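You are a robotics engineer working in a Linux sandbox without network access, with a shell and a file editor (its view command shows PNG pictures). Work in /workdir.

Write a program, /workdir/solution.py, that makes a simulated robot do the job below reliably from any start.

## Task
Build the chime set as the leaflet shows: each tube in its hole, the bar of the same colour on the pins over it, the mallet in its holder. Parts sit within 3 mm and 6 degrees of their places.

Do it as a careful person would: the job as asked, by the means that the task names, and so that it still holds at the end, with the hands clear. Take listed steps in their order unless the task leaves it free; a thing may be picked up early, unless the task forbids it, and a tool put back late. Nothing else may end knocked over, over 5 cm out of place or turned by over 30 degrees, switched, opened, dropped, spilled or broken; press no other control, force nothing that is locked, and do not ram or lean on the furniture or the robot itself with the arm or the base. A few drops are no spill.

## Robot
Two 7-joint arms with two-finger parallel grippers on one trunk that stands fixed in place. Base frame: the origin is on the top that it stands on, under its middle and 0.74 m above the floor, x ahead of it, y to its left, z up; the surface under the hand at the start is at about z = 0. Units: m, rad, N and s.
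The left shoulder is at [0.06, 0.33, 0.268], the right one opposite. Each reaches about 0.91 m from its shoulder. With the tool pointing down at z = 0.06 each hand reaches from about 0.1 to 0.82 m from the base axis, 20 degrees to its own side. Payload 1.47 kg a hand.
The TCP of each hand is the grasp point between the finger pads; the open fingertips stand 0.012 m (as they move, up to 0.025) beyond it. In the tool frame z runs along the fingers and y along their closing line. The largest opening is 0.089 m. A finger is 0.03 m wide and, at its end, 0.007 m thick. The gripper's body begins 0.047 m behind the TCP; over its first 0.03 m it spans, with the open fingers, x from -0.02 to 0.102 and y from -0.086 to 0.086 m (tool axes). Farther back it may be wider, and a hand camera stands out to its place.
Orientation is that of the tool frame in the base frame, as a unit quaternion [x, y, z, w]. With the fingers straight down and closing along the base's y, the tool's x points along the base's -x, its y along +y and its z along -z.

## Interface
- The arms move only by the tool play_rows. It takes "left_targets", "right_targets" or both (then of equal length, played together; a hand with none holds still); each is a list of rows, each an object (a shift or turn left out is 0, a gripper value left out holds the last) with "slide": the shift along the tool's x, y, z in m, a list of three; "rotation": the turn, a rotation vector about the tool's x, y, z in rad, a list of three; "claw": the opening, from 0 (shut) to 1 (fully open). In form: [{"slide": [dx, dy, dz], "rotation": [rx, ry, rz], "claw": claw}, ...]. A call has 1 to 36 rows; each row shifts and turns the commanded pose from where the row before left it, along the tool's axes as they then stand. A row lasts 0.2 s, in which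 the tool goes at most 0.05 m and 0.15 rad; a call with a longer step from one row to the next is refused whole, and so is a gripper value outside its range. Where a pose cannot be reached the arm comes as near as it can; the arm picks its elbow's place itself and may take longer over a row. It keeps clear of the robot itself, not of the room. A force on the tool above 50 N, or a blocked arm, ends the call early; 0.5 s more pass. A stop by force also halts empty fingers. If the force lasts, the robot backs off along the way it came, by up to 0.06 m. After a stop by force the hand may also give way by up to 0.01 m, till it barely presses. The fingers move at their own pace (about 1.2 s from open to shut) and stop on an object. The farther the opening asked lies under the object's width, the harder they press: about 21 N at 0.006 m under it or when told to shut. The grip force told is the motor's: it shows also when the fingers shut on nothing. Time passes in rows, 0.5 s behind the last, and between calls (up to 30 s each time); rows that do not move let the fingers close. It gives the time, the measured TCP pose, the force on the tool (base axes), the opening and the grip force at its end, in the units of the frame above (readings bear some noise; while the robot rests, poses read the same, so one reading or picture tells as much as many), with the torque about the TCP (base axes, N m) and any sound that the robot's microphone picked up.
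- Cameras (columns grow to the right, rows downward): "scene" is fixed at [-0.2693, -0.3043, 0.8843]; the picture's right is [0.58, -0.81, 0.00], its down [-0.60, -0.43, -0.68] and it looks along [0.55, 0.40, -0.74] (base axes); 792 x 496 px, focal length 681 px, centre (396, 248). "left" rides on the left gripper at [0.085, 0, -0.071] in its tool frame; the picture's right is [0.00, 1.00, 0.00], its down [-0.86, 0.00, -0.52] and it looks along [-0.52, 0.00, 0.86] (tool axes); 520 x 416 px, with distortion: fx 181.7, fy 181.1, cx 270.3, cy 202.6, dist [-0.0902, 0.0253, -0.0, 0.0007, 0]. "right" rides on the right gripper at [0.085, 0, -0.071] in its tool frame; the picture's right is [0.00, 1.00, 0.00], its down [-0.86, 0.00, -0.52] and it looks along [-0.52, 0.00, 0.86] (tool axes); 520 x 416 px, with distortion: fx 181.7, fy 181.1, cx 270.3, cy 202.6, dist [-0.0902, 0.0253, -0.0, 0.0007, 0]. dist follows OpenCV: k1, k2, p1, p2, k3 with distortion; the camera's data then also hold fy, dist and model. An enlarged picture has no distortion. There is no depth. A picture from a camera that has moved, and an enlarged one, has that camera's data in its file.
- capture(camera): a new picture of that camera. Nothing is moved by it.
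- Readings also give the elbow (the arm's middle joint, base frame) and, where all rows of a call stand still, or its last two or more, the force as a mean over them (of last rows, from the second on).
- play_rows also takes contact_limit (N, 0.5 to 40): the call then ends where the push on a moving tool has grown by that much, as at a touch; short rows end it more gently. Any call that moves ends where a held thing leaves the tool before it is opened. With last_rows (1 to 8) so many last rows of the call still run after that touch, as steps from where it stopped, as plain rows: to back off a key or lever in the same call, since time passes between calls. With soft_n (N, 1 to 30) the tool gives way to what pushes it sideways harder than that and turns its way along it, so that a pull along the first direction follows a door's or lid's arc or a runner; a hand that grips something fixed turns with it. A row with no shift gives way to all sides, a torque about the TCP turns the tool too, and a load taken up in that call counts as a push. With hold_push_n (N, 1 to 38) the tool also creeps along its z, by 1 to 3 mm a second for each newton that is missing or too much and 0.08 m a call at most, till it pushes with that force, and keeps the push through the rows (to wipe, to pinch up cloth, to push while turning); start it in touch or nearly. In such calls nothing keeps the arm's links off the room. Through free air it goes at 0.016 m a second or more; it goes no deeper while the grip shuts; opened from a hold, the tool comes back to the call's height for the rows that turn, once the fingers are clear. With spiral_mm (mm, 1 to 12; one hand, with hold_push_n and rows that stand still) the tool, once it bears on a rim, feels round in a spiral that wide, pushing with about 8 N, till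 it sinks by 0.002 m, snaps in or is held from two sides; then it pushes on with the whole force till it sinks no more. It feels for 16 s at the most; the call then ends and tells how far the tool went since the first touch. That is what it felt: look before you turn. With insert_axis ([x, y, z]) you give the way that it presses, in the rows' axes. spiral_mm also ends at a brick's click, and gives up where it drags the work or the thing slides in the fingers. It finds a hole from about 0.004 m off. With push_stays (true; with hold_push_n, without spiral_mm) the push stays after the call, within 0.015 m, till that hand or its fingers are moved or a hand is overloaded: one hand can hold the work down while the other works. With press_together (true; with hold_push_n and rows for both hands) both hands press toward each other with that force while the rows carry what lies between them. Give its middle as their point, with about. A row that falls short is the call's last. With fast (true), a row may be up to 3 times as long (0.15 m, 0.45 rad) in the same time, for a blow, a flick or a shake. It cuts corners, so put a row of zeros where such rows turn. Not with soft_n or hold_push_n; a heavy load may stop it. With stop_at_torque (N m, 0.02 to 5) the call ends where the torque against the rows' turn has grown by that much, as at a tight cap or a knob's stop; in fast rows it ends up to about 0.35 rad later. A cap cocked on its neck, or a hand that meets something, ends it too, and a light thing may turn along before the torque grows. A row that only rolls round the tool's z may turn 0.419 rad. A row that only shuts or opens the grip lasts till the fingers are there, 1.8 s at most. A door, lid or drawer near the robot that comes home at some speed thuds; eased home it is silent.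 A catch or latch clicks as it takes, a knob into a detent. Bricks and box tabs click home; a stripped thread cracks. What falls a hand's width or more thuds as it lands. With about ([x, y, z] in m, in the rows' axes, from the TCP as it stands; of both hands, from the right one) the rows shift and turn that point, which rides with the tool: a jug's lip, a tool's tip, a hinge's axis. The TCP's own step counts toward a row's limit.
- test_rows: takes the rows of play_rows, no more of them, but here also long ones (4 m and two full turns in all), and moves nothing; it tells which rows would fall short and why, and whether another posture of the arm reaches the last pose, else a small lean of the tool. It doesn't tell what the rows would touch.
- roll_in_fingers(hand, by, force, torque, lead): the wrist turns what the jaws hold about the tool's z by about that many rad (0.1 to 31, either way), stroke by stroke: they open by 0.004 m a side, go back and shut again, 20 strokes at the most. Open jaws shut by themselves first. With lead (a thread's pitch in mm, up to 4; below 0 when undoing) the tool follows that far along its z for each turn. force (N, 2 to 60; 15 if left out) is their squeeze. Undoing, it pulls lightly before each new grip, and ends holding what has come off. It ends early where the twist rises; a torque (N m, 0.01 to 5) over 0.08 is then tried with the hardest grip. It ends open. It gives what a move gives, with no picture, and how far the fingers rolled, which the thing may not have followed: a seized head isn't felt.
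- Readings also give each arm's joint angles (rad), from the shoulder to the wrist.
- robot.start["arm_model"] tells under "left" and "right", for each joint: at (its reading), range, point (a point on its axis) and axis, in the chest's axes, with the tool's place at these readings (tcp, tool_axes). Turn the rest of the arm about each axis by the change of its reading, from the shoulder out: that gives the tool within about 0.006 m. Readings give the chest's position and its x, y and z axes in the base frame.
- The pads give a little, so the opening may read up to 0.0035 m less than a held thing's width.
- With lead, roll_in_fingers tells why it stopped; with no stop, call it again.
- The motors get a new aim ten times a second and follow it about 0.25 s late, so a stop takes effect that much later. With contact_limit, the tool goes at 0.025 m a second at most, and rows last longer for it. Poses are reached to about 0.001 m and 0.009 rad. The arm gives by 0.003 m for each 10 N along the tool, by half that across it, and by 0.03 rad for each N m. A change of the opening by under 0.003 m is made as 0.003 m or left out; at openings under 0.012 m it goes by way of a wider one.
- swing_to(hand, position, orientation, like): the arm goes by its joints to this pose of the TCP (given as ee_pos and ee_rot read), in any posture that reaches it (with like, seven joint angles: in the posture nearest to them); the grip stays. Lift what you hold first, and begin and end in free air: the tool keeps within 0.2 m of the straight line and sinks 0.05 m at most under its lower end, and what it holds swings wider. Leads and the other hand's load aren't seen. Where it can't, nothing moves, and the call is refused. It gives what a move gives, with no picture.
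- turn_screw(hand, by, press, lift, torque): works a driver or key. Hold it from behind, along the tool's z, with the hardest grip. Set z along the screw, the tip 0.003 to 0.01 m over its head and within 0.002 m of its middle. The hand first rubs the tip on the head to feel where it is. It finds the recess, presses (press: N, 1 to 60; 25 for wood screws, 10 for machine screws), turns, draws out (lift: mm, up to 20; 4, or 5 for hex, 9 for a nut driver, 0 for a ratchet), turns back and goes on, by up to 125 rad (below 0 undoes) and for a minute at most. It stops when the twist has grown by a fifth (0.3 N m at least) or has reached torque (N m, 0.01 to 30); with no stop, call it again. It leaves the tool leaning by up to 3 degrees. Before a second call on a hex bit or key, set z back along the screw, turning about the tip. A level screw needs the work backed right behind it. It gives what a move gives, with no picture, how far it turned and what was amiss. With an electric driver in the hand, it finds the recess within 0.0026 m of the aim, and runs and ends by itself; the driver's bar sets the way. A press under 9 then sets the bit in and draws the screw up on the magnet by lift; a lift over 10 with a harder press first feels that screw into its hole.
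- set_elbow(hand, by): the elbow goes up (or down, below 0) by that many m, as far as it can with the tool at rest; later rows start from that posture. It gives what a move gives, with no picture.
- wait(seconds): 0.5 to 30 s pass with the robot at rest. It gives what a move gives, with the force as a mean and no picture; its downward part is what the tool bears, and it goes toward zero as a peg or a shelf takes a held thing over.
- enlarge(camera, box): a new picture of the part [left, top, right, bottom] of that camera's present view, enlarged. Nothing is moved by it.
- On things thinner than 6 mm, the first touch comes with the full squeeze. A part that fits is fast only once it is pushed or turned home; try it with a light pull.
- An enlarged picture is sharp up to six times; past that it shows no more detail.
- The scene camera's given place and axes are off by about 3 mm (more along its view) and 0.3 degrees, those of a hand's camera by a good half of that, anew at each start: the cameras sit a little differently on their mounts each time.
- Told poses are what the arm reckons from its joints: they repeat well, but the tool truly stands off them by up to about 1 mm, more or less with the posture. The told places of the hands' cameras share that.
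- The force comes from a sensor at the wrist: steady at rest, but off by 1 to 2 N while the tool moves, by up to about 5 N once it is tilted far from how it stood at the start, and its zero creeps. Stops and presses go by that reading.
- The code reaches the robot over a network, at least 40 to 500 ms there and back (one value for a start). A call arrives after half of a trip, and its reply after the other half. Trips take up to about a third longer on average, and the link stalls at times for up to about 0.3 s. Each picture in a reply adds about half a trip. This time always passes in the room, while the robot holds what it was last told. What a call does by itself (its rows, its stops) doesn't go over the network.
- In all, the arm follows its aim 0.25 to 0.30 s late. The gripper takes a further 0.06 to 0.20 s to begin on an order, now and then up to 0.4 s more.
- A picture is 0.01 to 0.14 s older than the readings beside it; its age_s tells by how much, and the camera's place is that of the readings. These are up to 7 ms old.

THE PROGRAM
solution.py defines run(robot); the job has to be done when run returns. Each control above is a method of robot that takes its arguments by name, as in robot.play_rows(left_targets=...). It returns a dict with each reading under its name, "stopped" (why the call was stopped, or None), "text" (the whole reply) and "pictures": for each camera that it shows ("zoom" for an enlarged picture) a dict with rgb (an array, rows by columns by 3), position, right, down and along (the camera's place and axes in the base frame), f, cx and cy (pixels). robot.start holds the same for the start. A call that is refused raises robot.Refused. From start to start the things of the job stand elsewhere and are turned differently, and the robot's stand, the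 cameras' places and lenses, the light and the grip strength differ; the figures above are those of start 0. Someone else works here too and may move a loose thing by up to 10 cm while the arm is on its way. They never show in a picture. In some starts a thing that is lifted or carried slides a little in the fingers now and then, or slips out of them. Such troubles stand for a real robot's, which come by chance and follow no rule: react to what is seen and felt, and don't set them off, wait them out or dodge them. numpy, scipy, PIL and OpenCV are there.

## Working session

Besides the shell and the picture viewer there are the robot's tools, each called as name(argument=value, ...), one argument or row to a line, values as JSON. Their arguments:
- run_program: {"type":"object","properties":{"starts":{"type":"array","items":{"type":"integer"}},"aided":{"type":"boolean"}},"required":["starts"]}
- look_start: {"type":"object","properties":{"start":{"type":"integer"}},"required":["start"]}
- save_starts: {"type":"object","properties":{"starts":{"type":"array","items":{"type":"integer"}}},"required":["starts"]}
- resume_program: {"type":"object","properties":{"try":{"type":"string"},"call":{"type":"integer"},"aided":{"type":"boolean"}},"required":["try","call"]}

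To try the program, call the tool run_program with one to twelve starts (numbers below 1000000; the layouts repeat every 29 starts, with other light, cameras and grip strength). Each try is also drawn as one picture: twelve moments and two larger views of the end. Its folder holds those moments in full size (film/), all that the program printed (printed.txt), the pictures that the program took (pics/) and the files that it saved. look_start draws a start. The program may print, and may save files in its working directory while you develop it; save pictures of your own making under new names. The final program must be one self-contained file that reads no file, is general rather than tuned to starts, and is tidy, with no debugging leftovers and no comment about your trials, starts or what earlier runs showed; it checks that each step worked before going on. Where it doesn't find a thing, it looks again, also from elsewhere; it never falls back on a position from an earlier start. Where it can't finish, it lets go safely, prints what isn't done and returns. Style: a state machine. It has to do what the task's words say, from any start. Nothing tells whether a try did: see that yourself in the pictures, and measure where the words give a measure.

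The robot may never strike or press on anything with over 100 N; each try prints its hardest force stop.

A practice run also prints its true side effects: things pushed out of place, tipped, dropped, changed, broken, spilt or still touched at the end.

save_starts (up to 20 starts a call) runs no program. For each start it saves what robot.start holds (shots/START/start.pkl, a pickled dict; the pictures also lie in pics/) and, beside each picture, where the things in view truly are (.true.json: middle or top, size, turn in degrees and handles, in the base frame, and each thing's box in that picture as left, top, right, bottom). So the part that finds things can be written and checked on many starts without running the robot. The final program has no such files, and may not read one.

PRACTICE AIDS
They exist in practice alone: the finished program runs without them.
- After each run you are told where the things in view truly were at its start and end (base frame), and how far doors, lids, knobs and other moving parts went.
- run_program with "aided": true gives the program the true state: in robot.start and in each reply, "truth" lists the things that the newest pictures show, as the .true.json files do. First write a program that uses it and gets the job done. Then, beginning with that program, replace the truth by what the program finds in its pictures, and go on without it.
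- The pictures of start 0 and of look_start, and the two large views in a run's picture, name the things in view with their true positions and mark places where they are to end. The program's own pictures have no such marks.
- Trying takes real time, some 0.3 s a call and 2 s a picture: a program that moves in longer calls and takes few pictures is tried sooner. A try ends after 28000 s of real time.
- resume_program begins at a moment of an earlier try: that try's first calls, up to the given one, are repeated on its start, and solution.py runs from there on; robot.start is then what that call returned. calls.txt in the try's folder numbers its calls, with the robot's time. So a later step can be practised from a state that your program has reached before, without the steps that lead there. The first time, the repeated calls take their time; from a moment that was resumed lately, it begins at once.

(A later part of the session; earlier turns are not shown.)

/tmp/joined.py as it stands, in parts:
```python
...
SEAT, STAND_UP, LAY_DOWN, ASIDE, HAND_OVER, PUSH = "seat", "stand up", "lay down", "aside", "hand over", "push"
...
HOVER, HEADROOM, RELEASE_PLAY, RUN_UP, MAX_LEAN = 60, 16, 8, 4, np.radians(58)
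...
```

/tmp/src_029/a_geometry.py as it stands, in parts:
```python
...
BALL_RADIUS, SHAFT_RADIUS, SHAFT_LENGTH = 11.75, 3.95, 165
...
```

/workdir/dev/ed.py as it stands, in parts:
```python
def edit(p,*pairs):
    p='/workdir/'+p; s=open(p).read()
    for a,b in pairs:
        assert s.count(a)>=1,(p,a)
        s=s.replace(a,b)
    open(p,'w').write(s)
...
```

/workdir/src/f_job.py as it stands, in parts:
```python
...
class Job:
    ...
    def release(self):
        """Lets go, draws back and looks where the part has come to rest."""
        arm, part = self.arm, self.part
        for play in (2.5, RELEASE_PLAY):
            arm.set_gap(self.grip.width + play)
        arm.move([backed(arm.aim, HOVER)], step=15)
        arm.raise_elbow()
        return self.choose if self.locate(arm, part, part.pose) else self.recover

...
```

```bash
cd /workdir && cat src/b_things* && cat src/d_arm*
```

```text
# ---------------------------------------------------------------- things and their outlines

# An edge point is a row: place, tangent, outward direction, and what tells inside from outside.
ANY, DARK, BRIGHT, TINT = range(4)


def arc(centre, radius, start, end, count, kind, outward=0):
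    angles = start + (np.arange(count) + 0.5) / count * (end - start)
    radial = np.stack([np.cos(angles), np.sin(angles), np.zeros(count)], 1)
    tangent = radial[:, [1, 0, 2]] * (-1, 1, 0)
    return np.column_stack([centre + radius * radial, tangent, radial + outward * Z, np.full(count, kind)])


def circle(centre, radius, count, kind):
    return arc(np.array(centre, float), radius, 0, 2 * np.pi, count, kind)


def line(start, end, outward, count, kind):
    start, end = np.array(start, float), np.array(end, float)
    points = start + np.outer((np.arange(count) + 0.5) / count, end - start)
    return np.column_stack([points, np.tile([*unit(end - start), *outward, kind], (count, 1))])


def cylinder_outline(x, y, radius, low, high, eye, count, kind):
    """The silhouette of a cylinder along z: the two sides, the high end and the low end."""
    facing = np.arctan2(eye[1] - y, eye[0] - x)
    spread = np.arccos(radius / max(np.hypot(eye[0] - x, eye[1] - y), radius))
    edges = []
    for side in (1, -1):
        outward = heading(facing + side * spread)
        foot = np.array([x, y, 0]) + radius * outward
        steps = int(np.clip(count * (high - low) / (3 * radius), 2, 1.5 * count))
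        edges.append(line(foot + low * Z, foot + high * Z, outward, steps, kind)[:steps if spread else 0])
    for z, sense in ((high, 1), (low, -1)):
        end = facing + (2 * np.pi - spread if sense * (eye[2] - z) > 0 else -spread)
        steps = int(count * abs(end - facing - spread) / np.pi)
        edges.append(arc(np.array([x, y, z]), radius, facing + spread, end, steps, kind, sense))
    return edges


def ball_outline(centre, radius, eye, count, kind):
    sight = eye - centre
    share = radius / np.linalg.norm(sight)
    edges = circle(share * radius * Z, radius * np.sqrt(1 - share ** 2), count, kind)
    return moved_edges(pose(centre, turn_between(Z, unit(sight))), edges)


def box_outline(half_x, half_y, height, eye, spacing):
    """The edges of a flat, coloured box whose top is at z = 0; a side that shows has two."""
    edges = []
    for outward, along, reach, span in ((X, Y, half_x, half_y), (Y, X, half_y, half_x)):
        for normal in (outward, -outward):
            start, end = (normal * reach + sense * along * (span - 2) for sense in (-1, 1))
            count = max(int(2 * span / spacing), 6)
            for z in (0, -height) if eye @ normal > reach else (0,):
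                edges.append(line(start + z * Z, end + z * Z, normal, count // (1 + (eye @ normal > reach)), TINT))
    return edges


def moved_edges(matrix, edges):
    rotation = matrix[:3, :3].T
    return np.column_stack([apply(matrix, edges[:, :3]), edges[:, 3:6] @ rotation,
                            edges[:, 6:9] @ rotation, edges[:, 9]])


class Thing:
    """Something with a body of solids and an outline, both in its own axes."""
    hues = WOOD_HUES
    least_share = 0  # so much of the outline has to show for a full score
    body = ()
    pose = None

    def solids(self, grow=0):
        return [] if self.pose is None else placed(self.pose, self.body, grow)


class Frame(Thing):
    """Origin: the middle hole, on the deck."""
    name = "frame"

    def __init__(self):
        self.posts = [(side * note.pin_span, note.hole_y) for note in NOTES for side in (1, -1)]
        self.body = [box((-68, 68), (-126, 126), (-12, 0)),
                     box((-68, 68), (124, 137), (-75, 6)), box((-68, 68), (-137, -124), (-75, 6)),
                     box((36, 64), (-161, -137), (-36, HOLDER[2]))]
        for x, y in self.posts:
            self.body += [cylinder(x, y, POST_RADIUS, (0, POST_HEIGHT)), cylinder(x, y, 2.4, (0, PIN_TOP))]

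    def outline(self, eye):
        edges = [circle((0, note.hole_y, 0), HOLE_RADIUS, 20, DARK) for note in NOTES]
        for x, y in self.posts:
            edges += cylinder_outline(x, y, POST_RADIUS, 0, POST_HEIGHT, eye, 5, DARK)
        return edges + [circle(HOLDER, HOLDER_RADIUS, 20, DARK)]


class Leaflet(Thing):
    """A folded card. Origin: the middle of its front foot; it leans back toward +x."""
    name = "leaflet"
    ridge = np.array([71.0, 0, 297])
    face = pose(ridge / 2, turn_between(Z, unit(ridge)))
    body = [*placed(face, [box((0, 8), (-210, 210), (-153, 153))]), box((40, 110), (-210, 210), (0, 150)),
            box((68, 95), (-210, 210), (0, 297))]

    def outline(self, eye):
        left, right = 210 * Y, -210 * Y
        return [line(left, left + self.ridge, Y, 30, BRIGHT), line(right, right + self.ridge, -Y, 30, BRIGHT),
                line(left + self.ridge, right + self.ridge, unit(self.ridge), 30, BRIGHT),
                line(left, right, -unit(self.ridge), 30, BRIGHT)]


class Bench(Thing):
    """The work board with its rack and the mallet's stand, and the furniture round it.

    Origin: on the table, under the frame's middle hole.
    """
    name = "bench"
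    leaflet = pose((116, -9, 0))
    stand, stand_top = np.array([55.0, -359, BOARD_TOP]), 52
    supports = [box((-900, 900), (-900, 900), (-100, 0)), box((-103, 103), (-407, 389), (-5, BOARD_TOP)),
                box((-41, -29), (160, 376), (0, RACK_TOP)), box((29, 41), (160, 376), (0, RACK_TOP))]
    body = [cylinder(*stand[:2], 12.5, (0, stand_top)), box((229, 400), (-900, 900), (0, 900)),
            box((182, 240), (-487, -451), (115, 455)), box((-60, 400), (595, 900), (0, 900)),
            box((135, 185), (-620, -570), (0, 900)), box((135, 185), (552, 600), (0, 900))]
    woodwork = [box((93, 106), (-410, 392), (0, 20)), box((-93, -106), (-410, 392), (0, 20)),
                box((-106, 106), (-410, -397), (0, 20)), box((-900, 900), (160, 900), (0, 60)),
                box((-75, 75), (-145, 145), (0, 300)), box((170, 900), (-900, 900), (0, 900))]


class Part(Thing):
    """A thing that goes onto the frame: foot first, down by travel from the mouth of its seat.

    Its colour shows at mark. rests() lists the ways it can rest on a level surface, the usual one first,
    each with the shifts over which a patch of its colour leaves its place open. tumbles() does the same
    for any pose that goes with a streak of its colour: its direction, and the slack along it.
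    """
    seat, foot, mark, travel = np.eye(4), np.zeros(3), np.zeros(3), 0
    lengthwise = Z
    aloft = 60  # with its middle higher than this it lies on top of something
    sidestep = -22  # how far beside its seat it is held so that the seat shows in the picture
    play = 4.5  # seen this near to its seat, at the seat's height, it can only be in it
    least_share = 0.6
    tries, snags = 0, ()


class Tube(Part):
    """Origin: the middle of the collar's top; z points from the foot to the collar."""
    sidestep = 0

    def __init__(self, note):
        self.name, self.hues = note.colour + " tube", note.hues
        self.length = note.tube_length
        self.body = [cylinder(0, 0, COLLAR_RADIUS, (-COLLAR_HEIGHT, 0)),
                     cylinder(0, 0, TUBE_RADIUS, (-self.length, -COLLAR_HEIGHT))]
        self.seat = pose((0, note.hole_y, COLLAR_HEIGHT))
        self.foot, self.mark, self.travel = -self.length * Z, -4 * Z, self.length - COLLAR_HEIGHT

    def lying(self, middle, direction):
        """The pose in which it lies on a surface at middle, with its collar toward the direction."""
        axis = unit(direction + Z * (COLLAR_RADIUS - TUBE_RADIUS) / self.travel)
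        foot = middle - direction * self.length / 2 + TUBE_RADIUS * Z
        return pose(foot + axis * self.length, turn_between(Z, axis))

    def rests(self):
        lying = [self.lying(np.zeros(3), heading(angle)) for angle in np.radians(np.arange(0, 360, 15))]
        return [(at, grid(2, 12, 12)) for at in (pose(self.length * Z), *lying, pose(np.zeros(3), DOWN))]

    def tumbles(self, *_):
        return [(turned("yz", tilt, yaw), grid(3, 6, 6, 9)) for tilt in range(0, 181, 15)
                for yaw in np.linspace(0, 360, int(24 * np.sin(np.radians(tilt))) + 1, endpoint=False)]

    def outline(self, eye):
        edges = cylinder_outline(0, 0, COLLAR_RADIUS, -COLLAR_HEIGHT, 0, eye, 20, TINT)
        side, other, _, foot = cylinder_outline(0, 0, TUBE_RADIUS, FILLET - self.length, -COLLAR_HEIGHT, eye, 12, ANY)
        radial = foot[:, 6:9] * (1, 1, 0)
        normals = unit(np.cross(foot[:, 3:6], foot[:, :3] - eye))
        foot[:, :3] += FILLET * (normals * np.sign((normals * foot[:, 6:9]).sum(1, keepdims=True)) - radial)
        edges += [side, other, foot]
        if unit(eye)[2] > 0.25:
            edges.append(circle((0, 0, 0), BORE_RADIUS, 28, DARK))
        return edges


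class Bar(Part):
    """Origin: the middle of the top; x runs along the bar."""
    least_share, lengthwise, aloft = 0.8, X, 26
    over = pose(-BAR_HEIGHT * Z, np.diag([1.0, -1, -1]))

    def __init__(self, note):
        self.name, self.hues = note.colour + " bar", note.hues
        self.length, self.pin_span = note.bar_length, note.pin_span
        self.body = [box((-self.length / 2, self.length / 2), (-BAR_WIDTH / 2, BAR_WIDTH / 2), (-BAR_HEIGHT, 0))]
        self.seat = pose((0, note.hole_y, POST_HEIGHT + BAR_HEIGHT))
        self.foot, self.travel = -BAR_HEIGHT * Z, PIN_TOP - POST_HEIGHT

    def rests(self):
        turns = [turn(angle * Z) for angle in np.radians(np.arange(0, 180, 5))]
        return [(pose(BAR_HEIGHT * Z, spin), grid(2.5, 70, 10) @ spin.T) for spin in turns]

    def tumbles(self, pitch, yaw, slack):
        shifts = grid(1, slack / 5, 2, 4) * (5, 3, 3) @ turned("yz", pitch, yaw).T
        return [(turned("xyz", roll, pitch + nod, yaw), shifts) for nod in (-4, 0, 4) for roll in range(-75, 91, 15)]

    def outline(self, eye):
        if eye[2] < -BAR_HEIGHT / 2:
            return [moved_edges(self.over, edges) for edges in self.outline(apply(self.over, eye))]
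        edges = box_outline(self.length / 2, BAR_WIDTH / 2, BAR_HEIGHT, eye, 5)
        return edges + [circle((side * self.pin_span, 0, 0), BAR_HOLE_RADIUS, 12, ANY) for side in (1, -1)]


class Mallet(Part):
    """Origin: the middle of the ball; z points from the shaft's foot to the ball."""
    name = "mallet"
    length, play = SHAFT_LENGTH, 5.2
    body = [cylinder(0, 0, SHAFT_RADIUS, (-length, 0)),
            *[cylinder(0, 0, np.sqrt(BALL_RADIUS ** 2 - z ** 2), (-z, z)) for z in (2, 7, 11)]]
    seat = pose(HOLDER + Z * (length - HOLDER_DEPTH))
    foot, mark, travel = -length * Z, -length / 2 * Z, HOLDER_DEPTH

    def rests(self):
        lying = turn_between(Z, unit(np.array([self.length, 0, BALL_RADIUS - SHAFT_RADIUS])))
        turns = [turn(angle * Z) for angle in np.radians(np.arange(0, 360, 4))]
        return [(pose(BALL_RADIUS * Z, spin @ lying), grid(2.5, 80, 5) @ spin.T) for spin in turns]

    def tumbles(self, pitch, yaw, slack):
        shifts = grid(1, slack / 3, 2, 3) * (3, 2, 2) @ turned("yz", pitch, yaw).T
        return [(turned("yz", pitch + nod + sense, yaw + shake), shifts)
                for nod, shake, sense in itertools.product((-3, 0, 3), (-2, 0, 2), (90, -90))]

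    def outline(self, eye):
        side, other, _, foot = cylinder_outline(0, 0, SHAFT_RADIUS, -self.length, -BALL_RADIUS, eye, 16, ANY)
        return [ball_outline(np.zeros(3), BALL_RADIUS, eye, 32, DARK), side, other, foot]


def fingertip(gap):
    """How far the fingertips stand beyond the TCP at this opening."""
    return np.sqrt(55 ** 2 - (gap / 2 - 9) ** 2) - 29.7


def hand_body(gap):
    """The gripper in its tool frame: housing, camera, pads, finger backs and links."""
    tip, inner, swing = fingertip(gap), gap / 2, np.arcsin((gap / 2 - 9) / 55) + 0.385
    links = np.array([(0, 35, -91), (0, 35 + 50.5 * np.sin(swing), 50.5 * np.cos(swing) - 91),
                      (0, inner + 26, tip - 61), (0, inner + 10, tip - 46)])
    solids = [box((-22, 22), (-51, 51), (-47, -95)), box((-31, 31), (-55, 55), (-70, -135)),
              box((-40, 40), (-50, 50), (-100, -200)), box((-58, -30), (-17, 17), (-78, -123)),
              box((72, 111), (-16, 16), (-61, -98)), rod((35, 0, -120), (78, 0, -90), 12)]
    for side in (1, -1):
        joints = links * (1, side, 1)
        solids += [box((-15, 15), (side * inner, side * (inner + 7)), (tip - 39, tip)),
                   box((-8, 8), (side * (inner + 4), side * (inner + 14.5)), (tip - 45, tip - 8))]
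        solids += [rod(a, b, 6.3) for a, b in zip(joints, joints[1:])]
        solids += [rod(joints[-1] + x * X, (x, side * 24, -64), 7) for x in (-7, 7)]
    return solids


# ---------------------------------------------------------------- the arms

FULL_OPENING = 89
CAMERA_PLACE = np.array([85.0, 0, -71])
CAMERA_AXES = np.array([[0, 1, 0], [-0.8553, 0, -0.5182], [-0.5182, 0, 0.8553]]).T
PARKED_JOINTS = np.array([-0.57, -0.75, 0, 2.34, 0, 1.55, 1.0])
WRIST = [cylinder(0, 0, 46, (-170, -315))]
MAST = [cylinder(0, 0, 47, (0, 95)), box((-90, 72), (-27, 27), (90, 118)), rod((-10, 0, 120), (-164, 0, 700), 24)]
STAND = MAST + [cylinder(60, y, radius, z) for y in (330, -330) for radius, z in ((64, (0, 12)), (54, (0, 330)))]
# Balls round the forearm: how far back from the wrist, out along the elbow's axis, out along the wrist's, radius.
FOREARM = np.array([(290, 85, 0, 48), (235, 75, 0, 48), (225, 0, 0, 48), (165, 0, 0, 44),
                    (105, 0, 20, 46), (60, 0, 68, 42), (0, 0, 68, 44), (0, 0, 0, 46)])


def rows_along(path, gap=None):
    """The rows that take the tool along a path of poses."""
    rows = []
    for a, b in zip(path, path[1:]):
        step = inverse(a) @ b
        rows.append({"slide": (step[:3, 3] / 1000).round(6).tolist(),
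                     "rotation": turn_vector(step[:3, :3]).round(6).tolist()})
        if gap is not None:
            rows[-1]["claw"] = min(gap / FULL_OPENING, 1)
    return rows


class Arm:
    """One arm: its readings, its kinematics, its moves and its camera."""

    def __init__(self, robot, side):
        self.robot, self.side = robot, side
        model = robot.start["arm_model"][side]
        chest = pose(1000 * np.array(robot.start["chest position"]), np.array(robot.start["chest axes"]).T)
        self.rest_joints, self.limits = np.array(model["at"]), np.array(model["range"])
        self.range = self.limits + (0.1, -0.1)
        self.limits[(0, 2, 3), :] += (-0.3, 0.3)  # the robot gets round these limits by swinging the elbow aside
        self.limits[5, 0] = -0.05  # past this the wrist flips over
        self.axes = unit(np.array(model["axis"]) @ chest[:3, :3].T)
        self.points = apply(chest, 1000 * np.array(model["point"]))
        self.rest_tool = chest @ pose(1000 * np.array(model["tcp"]), turn(turn_vector(np.array(model["tool_axes"]).T)))
        self.shoulder, self.sign = self.points[1], 1 if side == "left" else -1
        self.parking = tool_pose((280, self.sign * 478, 340), -self.sign * np.pi / 2)
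        self.lens = robot.start["pictures"][side]
        self.bias = np.zeros(6)
        self.aim = None
        self.read(robot.start)

    def read(self, reply):
        side = self.side
        rotation = Rotation.from_quat(reply[side + "_ee_rot"]).as_matrix()
        self.tool = pose(1000 * np.array(reply[side + "_ee_pos"]), rotation)
        self.joints = np.array(reply[side + "_joint angles"])
        self.gap = 1000 * reply[side + "_finger_gap"]
        self.force = np.array(reply[side + "_contact_force"])
        # Rows start from the commanded pose, about which the measured one scatters.
        steady = self.aim is not None and not reply["stopped"] and distance(self.aim, self.tool) < 3
        self.aim = blend(self.aim, self.tool, 0.5) if steady else self.tool
        return reply["stopped"]

    def parked(self):
        return distance(self.tool, self.parking) < 5

    def holds(self, width):
        return max(width - 5, 1.5) < self.gap < width + 4

    def kinematics(self, joints):
        """The tool's pose, and the points and axes of the joints."""
        rotation, shift = np.eye(3), np.zeros(3)
        points, axes = np.empty((7, 3)), np.empty((7, 3))
        for k, change in enumerate(joints - self.rest_joints):
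            points[k], axes[k] = rotation @ self.points[k] + shift, rotation @ self.axes[k]
            rotation = rotation @ turn(self.axes[k] * change)
            shift = points[k] - rotation @ self.points[k]
        return pose(shift, rotation) @ self.rest_tool, points, axes

    def posture(self, joints):
        """The tool's pose, and balls round the forearm and the elbow."""
        tool, points, axes = self.kinematics(joints)
        elbow, wrist = points[3], points[5]
        ways = np.array([axes[4] * np.sign(axes[4] @ (elbow - wrist)), self.sign * axes[3], self.sign * axes[5]])
        return tool, np.vstack([np.column_stack([wrist + FOREARM[:, :3] @ ways, FOREARM[:, 3]]),
                                [[*(elbow + out * ways[1]), 50] for out in (-35, 30, 85)]])

    def track(self, joints, target):
        """The joints after the least change that takes the tool to a nearby target."""
        for _ in range(6):
            tool, points, axes = self.kinematics(joints)
            error = np.r_[(target - tool)[:3, 3] / 1000, turn_vector(target[:3, :3] @ tool[:3, :3].T)]
            slopes = np.hstack([np.cross(axes, tool[:3, 3] - points) / 1000, axes]).T
            change = slopes.T @ np.linalg.solve(slopes @ slopes.T + 1e-4 * np.eye(6), error)
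            size = np.abs(change).max()
            joints = joints + change / max(size / 0.17, 1)
            if size < 0.17:
                break
        return joints

    def follow(self, joints, waypoints):
        """The joints at the end of a move and balls round the links on the way, or None if out of reach."""
        low = np.minimum(self.limits[:, 0] + 0.08, joints - 0.02)
        high = np.maximum(self.limits[:, 1] - 0.08, joints + 0.02)
        links = []
        for target in between(waypoints, 25, 0.12):
            joints = self.track(joints, target)
            tool, spheres = self.posture(joints)
            if (joints < low).any() or (joints > high).any() or distance(tool, target) > 10:
                return None
            links.append(spheres)
        return joints, np.vstack(links)

    def outward(self, tool):
        """From the shoulder to the wrist, seen from above."""
        return (tool[:3, 3] - 200 * tool[:3, 2] - self.shoulder)[:2]

    def twist(self, tool):
        """How far the hand is turned from the middle of its range, in which the camera faces away from the shoulder."""
        x, y = self.outward(tool)
        return wrap(tool_angles(tool)[0] + np.pi - np.arctan2(y, x))

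    def turns(self, joints, start, goal):
        """The changes of yaw, pitch and roll from start to goal that do not wind the wrist up; the best first."""
        change = wrap(tool_angles(goal) - tool_angles(start))
        wound = self.sign * joints[6] + wrap(self.twist(start) - self.sign * joints[6])
        a, b = self.outward(start), self.outward(goal)
        sweep = np.arctan2(b[1], b[0]) - np.arctan2(a[1], a[0])
        twist = self.twist(goal)
        ends = sorted((twist, twist - 2 * np.pi * np.sign(twist)),
                      key=lambda end: abs(end - wound) + 8 * max(abs(end) - 2.6, 0))
        return [np.array([end - wound + sweep, *change[1:]]) for end in ends if abs(end) < 3.5]

    def effort(self, tool):
        """How awkward a pose is: very near or far, or with the camera toward the arm's own base."""
        reach, twist = np.linalg.norm(self.outward(tool)), abs(self.twist(tool))
        return max(200 - reach, 0) / 50 + max(reach - 450, 0) / 150 + 0.08 * twist ** 2 + 1.5 * max(twist - 2.3, 0)

    def raise_elbow(self):
        """Undoes the sideways drift of the elbow; far from the shoulder that would wind the arm up."""
        if abs(self.joints[2]) > 0.6 and np.linalg.norm(self.outward(self.tool)) < 400:
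            with contextlib.suppress(self.robot.Refused):
                self.read(self.robot.set_elbow(hand=self.side, by=0.3))

    def swing(self, postures):
        """Goes by the joints through these postures; False if the robot refuses one."""
        for joints in postures:
            tool = self.kinematics(joints)[0]
            place, quaternion = (tool[:3, 3] / 1000).tolist(), Rotation.from_matrix(tool[:3, :3]).as_quat().tolist()
            try:
                reply = self.robot.swing_to(hand=self.side, position=place, orientation=quaternion,
                                            like=joints.tolist())
            except self.robot.Refused:
                return False
            if self.read(reply) or np.abs(self.joints - joints).max() > 0.3:
                return False
        return True

    def allows(self, waypoints):
        """Asks the robot whether the arm gets through these poses."""
        rows = rows_along(between([self.aim] + waypoints, 500, 1.5))
        try:
            return not rows or "every row is in reach" in self.robot.test_rows(**{self.side + "_targets": rows})
        except self.robot.Refused:
            return False

    def play(self, path, gap=None, **options):
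        """Plays a row to each pose of a path; returns why the robot stopped early, if it did."""
        for first in range(0, len(path), 36):
            stretch = [self.aim, *path[first:first + 36]]
            self.aim = stretch[-1]
            stopped = self.read(self.robot.play_rows(**{self.side + "_targets": rows_along(stretch, gap)}, **options))
            if stopped:
                return stopped
        return None

    def move(self, waypoints, step=42, gap=None, **options):
        """Goes through the waypoints, pausing at each corner so that it is not cut."""
        path = [self.aim]
        for waypoint in waypoints:
            leg = between([path[-1], waypoint], step, 0.14)[1:]
            if leg and len(path) > 1 and unit((waypoint - path[-1])[:3, 3]) @ unit((path[-1] - path[-2])[:3, 3]) < 0.8:
                path.append(path[-1])
            path += leg
        return self.play(path[1:], gap, **options)

    def set_gap(self, gap):
        return self.play([self.aim], gap)

    def look(self, points, least_span=0.0):
        """A picture enlarged to the part of the view in which the points lie; None if they are outside it."""
        axes = self.tool[:3, :3] @ CAMERA_AXES
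        whole = View(dict(self.lens, position=apply(self.tool, CAMERA_PLACE) / 1000,
                          right=axes[:, 0], down=axes[:, 1], along=axes[:, 2]), self.bias)
        pixels = np.clip(whole.project(np.array(points, float)), 0, whole.size)
        low, high = pixels.min(0), pixels.max(0)
        if (high - low).min() < 2:
            return None
        half = whole.size / 2 * np.clip(((high - low) / whole.size).max(), max(least_span, 1 / 6), 1)
        middle = np.clip((low + high) / 2, half, whole.size - half)
        if half[0] > 0.4 * whole.size[0]:
            picture = self.robot.capture(camera=self.side)["pictures"][self.side]
        else:
            window = np.r_[middle - half, middle + half].round().astype(int).tolist()
            picture = self.robot.enlarge(camera=self.side, box=window)["pictures"]["zoom"]
        return View(picture, self.bias, placed(self.tool, hand_body(self.gap), 1))
```

```bash
cd /workdir && cat /tmp/m.py; cat dev/debug.py; ls runs | tail -5; grep -n "def seated" -A16 src/e_planner.py
```

```text
import glob,re,numpy as np
num=lambda s:np.array([float(x) for x in re.findall(r'-?\d+\.?\d*',s)])
for d in sorted(glob.glob('runs/0[23]*_start1[0-9][0-9]')):
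    L=open(d+'/log.txt').read().split('\n')
    fr=num(re.search(r'frame (\[.*?\])',[l for l in L if ' bias ' in l][-1]).group(1))
    out=[]; st=''
    for l in L:
        m=re.match(r'\[[ \d]*\] ([A-Z_]+) ',l)
        if m: st=m.group(1)
        m=re.search(r'fit v\d+ mallet q(\S+) n\d+ (\[.*?\]) z(\[.*?\])',l)
        if m and st in('RELEASE','CHECK','APPROACH'):
            p=num(m.group(2)); z=num(m.group(3))/57.3
            if p[2]>200:
                o=p[:2]-fr[:2]-(50,-149); c=o-z[:2]*76.6
                out.append(f'{st[0]}:{np.hypot(*o):.1f}({c[0]:.1f},{c[1]:.1f})')
    print(d[5:],' '.join(out))


# ---- development only
import time as _time, pickle as _pickle
np.set_printoptions(precision=1, suppress=True, linewidth=200)
_LOG = open('log.txt', 'w'); _VIEWS = []; _T0 = _time.time(); _NOW = [0.0]
class _TimeUp(BaseException): pass
def _log(*a):
    print(f'[{_time.time()-_T0:4.0f} {_NOW[0]:4.0f}]', *a, file=_LOG, flush=True)
    if _time.time() - _T0 > 5000 and a[0] != 'bias': raise _TimeUp
def _ang(t): return np.degrees(tool_angles(t)).round().astype(int)
def _pp(t): return 'None' if t is None else f'{t[:3,3]} z{t[:3,2]*57.3}' + (f' yaw{np.degrees(np.arctan2(t[1,0],t[0,0])):.1f}')
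_read = Arm.read
def read(self, reply):
    _NOW[0] = reply['time_s']; return _read(self, reply)
Arm.read = read
_play = Arm.play
def play(self, rows, gap=None, **o):
    s = _play(self, rows, gap, **o)
    _log(f'    play {self.side} n{len(rows)} {o.get("contact_limit","")} -> {self.tool[:3,3]} {np.degrees(tool_angles(self.tool))} gap{self.gap:.1f} F{self.force} q{self.joints}', s or ''); return s
Arm.play = play
_allows = Arm.allows
def allows(self, w):
    r = _allows(self, w)
    if not r:
        try: t = self.robot.test_rows(**{self.side + "_targets": rows_along(between([self.aim] + w, 500, 1.5))})['text'][:300]
        except self.robot.Refused as e: t = str(e)[:200]
        _log('    NOT ALLOWED', self.side, w[-1][:3, 3], _ang(w[-1]), t.replace('\n', ' '))
    return r
Arm.allows = allows
_raise = Arm.raise_elbow
def raise_elbow(self):
    q, t = self.joints, self.tool; _raise(self)
    if q is not self.joints: _log('    elbow', q, '->', self.joints, (self.tool - t)[:3, 3])
Arm.raise_elbow = raise_elbow
_look = Arm.look
def look(self, *a, **k):
    v = _look(self, *a, **k)
    if v is not None:
        v.number = len(_VIEWS); v.fits = []
        _VIEWS.append(dict(png=cv2.imencode('.png', np.clip(v.rgb + .5, 0, 255).astype(np.uint8))[1], fits=v.fits, tool=self.tool, gap=self.gap,
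                           **{k: getattr(v, k) for k in ('eye', 'axes', 'focal', 'centre', 'distortion', 'size')}))
    return v
Arm.look = look
def _note(view, thing, m, start, spread, others):
    if hasattr(view, 'fits') and m.pose is not None: view.fits.append((thing.name, m.pose, m.quality, start, tuple(spread), [tuple(s) for s in others]))
    _log(f'    fit v{getattr(view,"number","-")} {thing.name} q{m.quality:.2f} n{m.seen} {_pp(m.pose)}', '' if m.pose is None or start is None else f'd{(m.pose-start)[:3,3]}')
_recognise, _fit, _depth = recognise, fit, [0]
def recognise(views, thing, trials, spread, others, *a, **k):
    view = views[0]; _depth[0] += 1; m = _recognise(views, thing, trials, spread, others, *a, **k); _depth[0] -= 1
    if m.quality > 0.45 or len(trials) == 1 and spread != RESTING: _note(view, thing, m, trials[0][0] if len(trials) == 1 else None, spread, others)
    return m
def fit(views, thing, start, spread, reach, others, *a):
    view = views[0]; m = _fit(views, thing, start, spread, reach, others, *a)
    if not _depth[0]: _note(view, thing, m, start, spread, others)
    return m
_travel = Job.travel
def travel(self, arm, goal):
    r = _travel(self, arm, goal)
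    if not r: _log('  NO TRAVEL', arm.side, arm.tool[:3, 3], _ang(arm.tool), arm.joints, '->', goal[:3, 3], _ang(goal))
    return r
Job.travel = travel
_plan = Bay.plan
def plan(self, arms, part, allows, level):
    t = _time.time(); p = _plan(self, arms, part, allows, level)
    if p: _log(f'  plan {part.name} {p.arm.side} {p.kind} at{p.grip.tool[:3,3]} {_ang(p.grip.tool)} w{p.grip.width:.0f}/{p.grip.opening:.0f} c{p.grip.cost:.1f} m{p.grip.margin} {_time.time()-t:.1f}s')
    else: _log(f'  {"NO PLAN" if level != LEVELS[0] else "no easy plan"} {part.name} {_pp(part.pose)} {_time.time()-t:.1f}s')
    return p
Bay.plan = plan
_pd = Bay.plan_rescue
def plan_rescue(self, arms, part, allows):
    t = _time.time(); p = _pd(self, arms, part, allows)
    _log(f'  plan {part.name} {p.arm.side} RESCUE {p.kind} {self.stroke} at{p.grip.tool[:3,3]} {_ang(p.grip.tool)} c{p.grip.cost:.1f} {_time.time()-t:.1f}s' if p else f'  NO PLAN to rescue {part.name}'); return p
Bay.plan_rescue = plan_rescue
def _run(self):
    state = getattr(self, "first", self.find_frame); states = []
    try:
        while state:
            _log(state.__name__.upper(), self.part.name if self.part else '')
            if state.__name__ == 'lower': _log('  goal', self.goal.kind, self.goal.tool[:3, 3], np.degrees(tool_angles(self.goal.tool)), 'rise', self.goal.rise, 'held', _pp(self.grip.held))
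            if state.__name__ == 'choose':
                _log('  state', len(states)); states.append(dict(poses={t.name: t.pose for t in (self.bay.bench, self.bay.frame, self.bay.leaflet, *self.bay.parts)}, arms={s: (a.tool, a.joints, a.gap, a.bias) for s, a in self.arms.items()}))
            state = state()
    except _TimeUp:
        print('practice time cap')
    finally:
        _log('bias', [(a.bias[:3], a.bias[3:] * 57.3) for a in self.arms.values()], 'frame', _pp(self.bay.frame.pose))
        _pickle.dump((_VIEWS, states), open('views.pkl', 'wb'))
Job.run = _run
_lettering = lettering
def lettering(view, bar):
    r = _lettering(view, bar)
    if r < .6: _log(f'  LETTER {bar.name} {r:.2f}')
    return r
_hunt = Job.hunt
def hunt(self, part, near):
    _log('  HUNT', part.name, near); r = _hunt(self, part, near)
    T = [t for t in self.robot.capture(camera='scene').get('truth') or [] if part.name.split()[-1] in t['name'] and part.pose is not None]
    T = sorted(T, key=lambda t: np.linalg.norm(1000 * np.array(t['centre']) - apply(part.pose, part.foot / 2)))[:1]
    _log('  HUNTED', part.name, None if part.pose is None else _pp(inverse(self.bay.bench.pose) @ part.pose), [(1000 * np.array(t['centre']) - apply(part.pose, part.foot / 2), t['tilt']) for t in T], [p.name for p in r]); return r
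Job.hunt = hunt
_verify = Bay.verify
def verify(self, views, part, guess):
    m = _verify(self, views, part, guess); _log(f'  VERIFY v{views[0].number} n{len(views)} {part.name} q{m.quality:.2f}', '' if m.pose is None else f'{strayed(part, guess, m.pose):.0f}'); return m
Bay.verify = verify
031_start132
031_start137
031_start140
031_start141
031_start167
253:    def seated(self, part, proud=0):
254-        if part.pose is None:
255-            return False
256-        off = inverse(self.seat(part)) @ part.pose
257-        if isinstance(part, Bar):
258-            aligned = abs(off[0, 0]) > np.cos(0.06) and off[2, 2] > 0.9
259-        else:
260-            aligned = off[2, 2] > np.cos(0.1)
261-        return np.hypot(*off[:2, 3]) < part.play and -2.5 < off[2, 3] < 2.5 + proud and aligned
262-
263-    def lift(self, part, tool):
264-        """The way out of a grip: up until the part is free of any hole, stand or pins, then back."""
265-        foot = apply(part.pose, part.foot)
266-        rim = DECK_TOP + (PIN_TOP if isinstance(part, Bar) else HOLDER[2])
267-        x, y, _ = apply(inverse(self.frame.pose), foot)
268-        if abs(x) > 68 or not -161 < y < 137 or foot[2] < RACK_TOP:
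269-            rim = Bench.stand_top if isinstance(part, Mallet) else 0
```

```bash
cd /workdir && python3 /tmp/m.py | tail -50; cat dev/ed.py; grep -n "\.play\b" src/*.py | grep -v "arm.play\|self.play("
```

```text
029_start100 R:1.0(1.1,0.3) C:1.3(0.4,0.2)
029_start101 R:5.2(-3.4,2.2) C:4.7(-2.6,1.6)
029_start102 R:2.6(-2.0,0.9) C:2.3(-1.3,0.6)
029_start103 R:5.4(4.9,0.9) A:5.9(3.9,1.7) R:1.1(-0.3,0.7) C:1.1(-0.9,0.8)
029_start104 R:5.9(5.6,0.8) A:5.8(3.4,1.7) R:1.2(-0.9,0.2) C:1.3(-0.7,-0.3)
029_start105 R:1.8(-1.0,0.9) C:0.9(0.0,0.4)
029_start106 R:0.7(0.6,0.4) C:0.8(0.4,0.1)
029_start107 R:5.3(5.0,1.0) A:5.0(3.0,1.5) R:1.6(0.2,0.9) C:1.0(-0.5,0.6)
029_start108 R:6.8(3.8,-2.7) A:7.8(2.5,-3.5) R:4.7(-4.1,1.2) C:3.8(-1.9,-0.3)
029_start109 R:5.9(5.0,1.8) C:6.0(3.4,2.1)
029_start110 R:6.7(5.3,1.8) A:6.3(2.7,2.2) R:0.6(-0.1,0.5) C:0.3(0.3,0.2)
029_start111 R:6.7(5.8,1.2) A:6.7(3.4,1.5) R:4.3(2.3,1.7) C:4.7(2.4,1.5)
030_start112 R:0.5(-0.0,0.3) C:0.1(-0.1,0.0)
030_start113 R:5.8(-4.4,2.3) A:5.1(-1.8,1.6) R:4.3(-2.7,2.1) C:4.0(-1.7,1.5)
030_start114 R:5.5(4.3,1.5) C:6.4(3.6,1.9) A:6.1(2.8,2.0) R:0.3(0.0,0.3) C:0.5(0.5,0.0)
030_start115 R:2.0(-1.9,0.0) C:1.7(-1.1,-0.5)
030_start116 R:3.9(-2.0,1.7) C:3.4(-0.7,1.5)
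030_start117 R:1.5(1.6,0.4) C:2.1(1.3,0.6)
030_start118 R:6.6(6.5,0.4) A:6.5(3.7,1.4) R:1.1(-0.9,0.3) C:0.3(-0.1,-0.2)
030_start119 R:4.6(-0.5,5.3) R:4.7(-20.5,6.5) C:3.6(0.1,3.9)
030_start120 R:3.5(3.5,0.4) C:4.3(2.7,0.2)
030_start121 R:4.2(3.5,1.2) C:4.4(2.1,1.3)
030_start122 R:6.5(6.3,0.8) A:6.4(4.8,2.0) R:1.4(-0.1,-0.7) C:1.9(-0.1,-1.1)
030_start138 R:3.3(2.6,-1.0) C:4.6(1.0,-2.4)
031_start123 R:7.8(-6.9,2.5) A:7.3(-6.9,2.1) A:7.3(-2.2,3.8) A:7.2(-2.0,2.1) R:1.9(-1.4,-0.7) C:2.3(-1.2,-1.1)
031_start124 R:5.1(-3.2,2.0) C:4.5(-1.8,1.3)
031_start125 R:0.9(-0.2,0.7) C:0.2(0.0,0.5)
031_start126 R:2.5(-1.7,1.0) C:1.8(-0.8,0.5)
031_start127 R:5.1(3.6,1.5) A:4.8(1.7,1.8) R:6.7(3.9,6.0) R:6.6(6.8,1.6) A:6.4(4.1,-1.0) A:6.0(1.5,-0.5) R:0.9(0.9,0.0) C:0.8(-0.3,-0.3)
031_start128 R:6.4(4.7,2.1) A:6.3(2.9,2.4) R:1.1(-0.7,0.4) C:0.8(-0.4,0.3)
031_start129 R:3.8(3.5,-0.7) C:4.0(1.5,-0.9)
031_start132 R:4.8(3.4,1.8) C:5.0(2.5,1.9)
031_start137 R:6.8(-6.2,1.9) A:6.3(-3.4,0.4) R:4.8(-0.9,5.5) C:4.3(0.3,4.8)
031_start140 R:4.5(0.6,5.7) R:4.5(1.7,2.3) C:4.4(0.7,2.6)
031_start141 R:5.6(5.4,1.0) A:5.6(3.6,1.4) R:6.3(4.7,1.9) A:6.4(3.2,1.9) R:1.6(1.5,0.5) C:1.7(1.0,0.1)
031_start167 R:2.0(1.0,-0.9) C:2.8(0.3,-1.3)
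def edit(p,*pairs):
    p='/workdir/'+p; s=open(p).read()
    for a,b in pairs:
        assert s.count(a)>=1,(p,a)
        s=s.replace(a,b)
    open(p,'w').write(s)
def cut(p,start,end,new):
    p='/workdir/'+p; s=open(p).read(); a=s.index(start); b=s.index(end,a) if end else len(s); open(p,'w').write(s[:a]+new+s[b:])
src/e_planner.py:261:        return np.hypot(*off[:2, 3]) < part.play and -2.5 < off[2, 3] < 2.5 + proud and aligned
```

```bash
cd /workdir && python3 - <<'E'
import sys; sys.path.insert(0,'dev')
from ed import *
edit('src/f_job.py',("""        for play in (2.5, RELEASE_PLAY):
""","""        between_collars = isinstance(part, Tube) and self.goal.kind == SEAT
        for play in (4.5,) if between_collars else (2.5, RELEASE_PLAY):
"""))
edit('src/b_things.py',("length, play = SHAFT_LENGTH, 5.2","length, play = SHAFT_LENGTH, 4"))
E
./mk.sh; cat src/a_geometry.py
```

```text
1937 solution.py
"""Builds the chime set: tubes into their holes, bars onto the pins, mallet into its holder.

Lengths are in millimetres and angles in radians; poses are 4x4 matrices in the base frame.
Things are found by fitting their outlines to the pictures of the hand cameras. Moves are
checked against a model of the room and by the robot's own row test before they are played.
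"""
import contextlib
import functools
import itertools
from collections import namedtuple

import cv2
import numpy as np
from scipy import ndimage
from scipy.spatial.transform import Rotation

# ---------------------------------------------------------------- the kit

Note = namedtuple("Note", "colour hues tube_length bar_length pin_span hole_y")
NOTES = (
    Note("red", (-25, 14), 75, 158, 43.7, 90),
    Note("orange", (15, 37), 66, 149, 41.25, 45),
    Note("yellow", (39, 70), 58, 141, 38.9, 0),
    Note("green", (78, 175), 48, 129, 35.7, -45),
    Note("blue", (195, 265), 42, 122, 33.7, -90),
)
WOOD_HUES = (18, 42)
BOARD_TOP, RACK_TOP, DECK_TOP = 12, 22, 86.5
HOLE_RADIUS, POST_RADIUS, POST_HEIGHT, PIN_TOP = 13.12, 6.3, 17.2, 29.5
HOLDER, HOLDER_RADIUS, HOLDER_DEPTH = np.array([50.0, -149, 4]), 4.7, 34
COLLAR_RADIUS, COLLAR_HEIGHT, BORE_RADIUS, TUBE_RADIUS, FILLET = 15.17, 12, 11.05, 12.5, 3.3
BAR_WIDTH, BAR_HEIGHT, BAR_HOLE_RADIUS = 26, 5, 2.75
BALL_RADIUS, SHAFT_RADIUS, SHAFT_LENGTH = 11.75, 3.95, 165

# ---------------------------------------------------------------- geometry

X, Y, Z = np.eye(3)
DOWN = np.diag([-1.0, 1.0, -1.0])


def unit(v):
    return v / np.maximum(np.linalg.norm(v, axis=-1, keepdims=True), 1e-9)


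def turn(vector):
    return cv2.Rodrigues(np.array(vector, float))[0]


def turn_vector(matrix):
    sine = (matrix - matrix.T)[(2, 0, 1), (1, 2, 0)] / 2
    if np.trace(matrix) < -0.9:
        return cv2.Rodrigues(matrix)[0].ravel()
    return unit(sine) * np.arctan2(np.linalg.norm(sine), (np.trace(matrix) - 1) / 2)


def turned(order, *degrees):
    """Turns about the fixed axes, one after the other."""
    return Rotation.from_euler(order, degrees, degrees=True).as_matrix()


def turn_between(a, b):
    """The least turn that takes direction a to direction b."""
    normal = np.cross(a, b)
    return turn(unit(normal) * np.arctan2(np.linalg.norm(normal), a @ b))


def wrap(angle):
    return (angle + np.pi) % (2 * np.pi) - np.pi


def heading(angle):
    return np.array([np.cos(angle), np.sin(angle), 0.0])


def pose(position, rotation=np.eye(3)):
    matrix = np.eye(4)
    matrix[:3, :3], matrix[:3, 3] = rotation, position
    return matrix


def shifted(matrix, shift):
    return pose(matrix[:3, 3] + shift, matrix[:3, :3])


def inverse(matrix):
    return pose(-matrix[:3, 3] @ matrix[:3, :3], matrix[:3, :3].T)


def apply(matrix, points):
    return np.asarray(points, float) @ matrix[:3, :3].T + matrix[:3, 3]


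def distance(a, b):
    return np.linalg.norm(a[:3, 3] - b[:3, 3])


def tool_pose(position, yaw=0.0, pitch=0.0, roll=0.0):
    """With no turn the fingers point down, close along y, and the camera is on the robot's side."""
    return pose(position, turn(yaw * Z) @ turn(pitch * Y) @ turn(roll * X) @ DOWN)


def tool_angles(tool):
    r = tool[:3, :3] @ DOWN
    return np.array([np.arctan2(r[1, 0], r[0, 0]), -np.arcsin(r[2, 0]), np.arctan2(r[2, 1], r[2, 2])])


def lean(tool):
    return np.arccos(np.clip(-tool[2, 2], -1, 1))


def blend(a, b, share):
    """The pose that lies a share of the way from a to b."""
    spin = turn_vector(b[:3, :3] @ a[:3, :3].T)
    return pose(a[:3, 3] + share * (b - a)[:3, 3], turn(share * spin) @ a[:3, :3])


def between(waypoints, step, angle):
    """Poses along straight legs through the waypoints, at most step and angle apart."""
    path = [waypoints[0]]
    for a, b in zip(waypoints, waypoints[1:]):
        shift, spin = b[:3, 3] - a[:3, 3], turn_vector(b[:3, :3] @ a[:3, :3].T)
        count = int(np.ceil(max(np.linalg.norm(shift) / step, np.linalg.norm(spin) / angle) - 1e-3))
        path += [pose(a[:3, 3] + shift * k / count, turn(spin * k / count) @ a[:3, :3]) for k in range(1, count + 1)]
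    return path


def grid(step, reach_x, reach_y, reach_z=0):
    """Points in a box about the origin."""
    axes = [np.arange(-(r // step), r // step + 1) * step for r in (reach_x, reach_y, reach_z)]
    return np.stack(np.meshgrid(*axes, indexing="ij"), -1).reshape(-1, 3).astype(float)


Solid = namedtuple("Solid", "pose half round")


def box(x, y, z):
    """A box, given by its three ranges."""
    ranges = np.sort(np.array([x, y, z], float))
    return Solid(pose(ranges.mean(1)), np.diff(ranges)[:, 0] / 2, False)


def cylinder(x, y, radius, z):
    return box((x - radius, x + radius), (y - radius, y + radius), z)._replace(round=True)


def rod(start, end, radius):
    start, end = np.array(start, float), np.array(end, float)
    half = np.array([radius, radius, np.linalg.norm(end - start) / 2 + radius])
    return Solid(pose((start + end) / 2, turn_between(Z, unit(end - start))), half, True)


def placed(matrix, solids, grow=0):
    return [Solid(matrix @ s.pose, s.half + grow, s.round) for s in solids]


def balls(solids, least=3.5):
    """Balls (x, y, z, radius) that fill the solids."""
    rows = []
    for solid in solids:
        radius = max(solid.half[0] if solid.round else solid.half.min(), least)
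        spans = np.maximum(solid.half - radius, 0)
        axes = [np.linspace(-s, s, int(np.ceil(1.5 * s / radius)) + 1) for s in spans]
        rows += [[*apply(solid.pose, point), radius] for point in itertools.product(*axes)]
    return np.array(rows).reshape(-1, 4)


def as_balls(points):
    return np.column_stack([points, np.zeros(len(points))])


def carried(spheres, path):
    """Balls that ride on the tool, at each pose of a path."""
    path = np.array(path)
    centres = spheres[:, :3] @ path[:, :3, :3].transpose(0, 2, 1) + path[:, None, :3, 3]
    return np.dstack([centres, np.tile(spheres[:, 3], (len(path), 1))])


def clearance(spheres, solids, horizon=30):
    """The least gap between each ball and the solids, up to the horizon."""
    flat = spheres.reshape(-1, 4)
    gaps = np.full(len(flat), float(horizon))
    low = (flat[:, :3] - flat[:, 3:]).min(0) - horizon
    high = (flat[:, :3] + flat[:, 3:]).max(0) + horizon
    for solid in solids:
        centre, rotation = solid.pose[:3, 3], solid.pose[:3, :3]
        extent = np.abs(rotation) @ solid.half
        if (centre + extent < low).any() or (centre - extent > high).any():
            continue
        x, y, z = np.abs(rotation.T @ (flat[:, :3] - centre).T)
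        if solid.round:
            x = y = np.hypot(x, y) - solid.half[0]
            across = np.maximum(x, 0)
        else:
            x, y = x - solid.half[0], y - solid.half[1]
            across = np.hypot(np.maximum(x, 0), np.maximum(y, 0))
        z = z - solid.half[2]
        depth = np.minimum(np.maximum(np.maximum(x, y), z), 0)
        gaps = np.minimum(gaps, np.hypot(across, np.maximum(z, 0)) + depth - flat[:, 3])
    return gaps.reshape(spheres.shape[:-1])


def hidden(eye, points, solids):
    """Which points have a solid between them and the eye."""
    covered = np.zeros(len(points), bool)
    for solid in solids:
        half, rotation = solid.half - 0.4, solid.pose[:3, :3]
        origin = (eye - solid.pose[:3, 3]) @ rotation
        rays = (points - eye) @ rotation + 1e-9
        a, b = (-half - origin) / rays, (half - origin) / rays
        enter, leave = np.minimum(a, b).max(1), np.maximum(a, b).min(1)
        if solid.round:
            square = (rays[:, :2] ** 2).sum(1)
            middle = -(rays[:, :2] @ origin[:2]) / square
            chord = np.sqrt(np.maximum(middle ** 2 - (origin[:2] @ origin[:2] - half[0] ** 2) / square, 0))
            enter, leave = np.maximum(enter, middle - chord), np.minimum(leave, middle + chord)
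        covered |= (enter < leave) & (enter < 1) & (enter > 0)
    return covered
```

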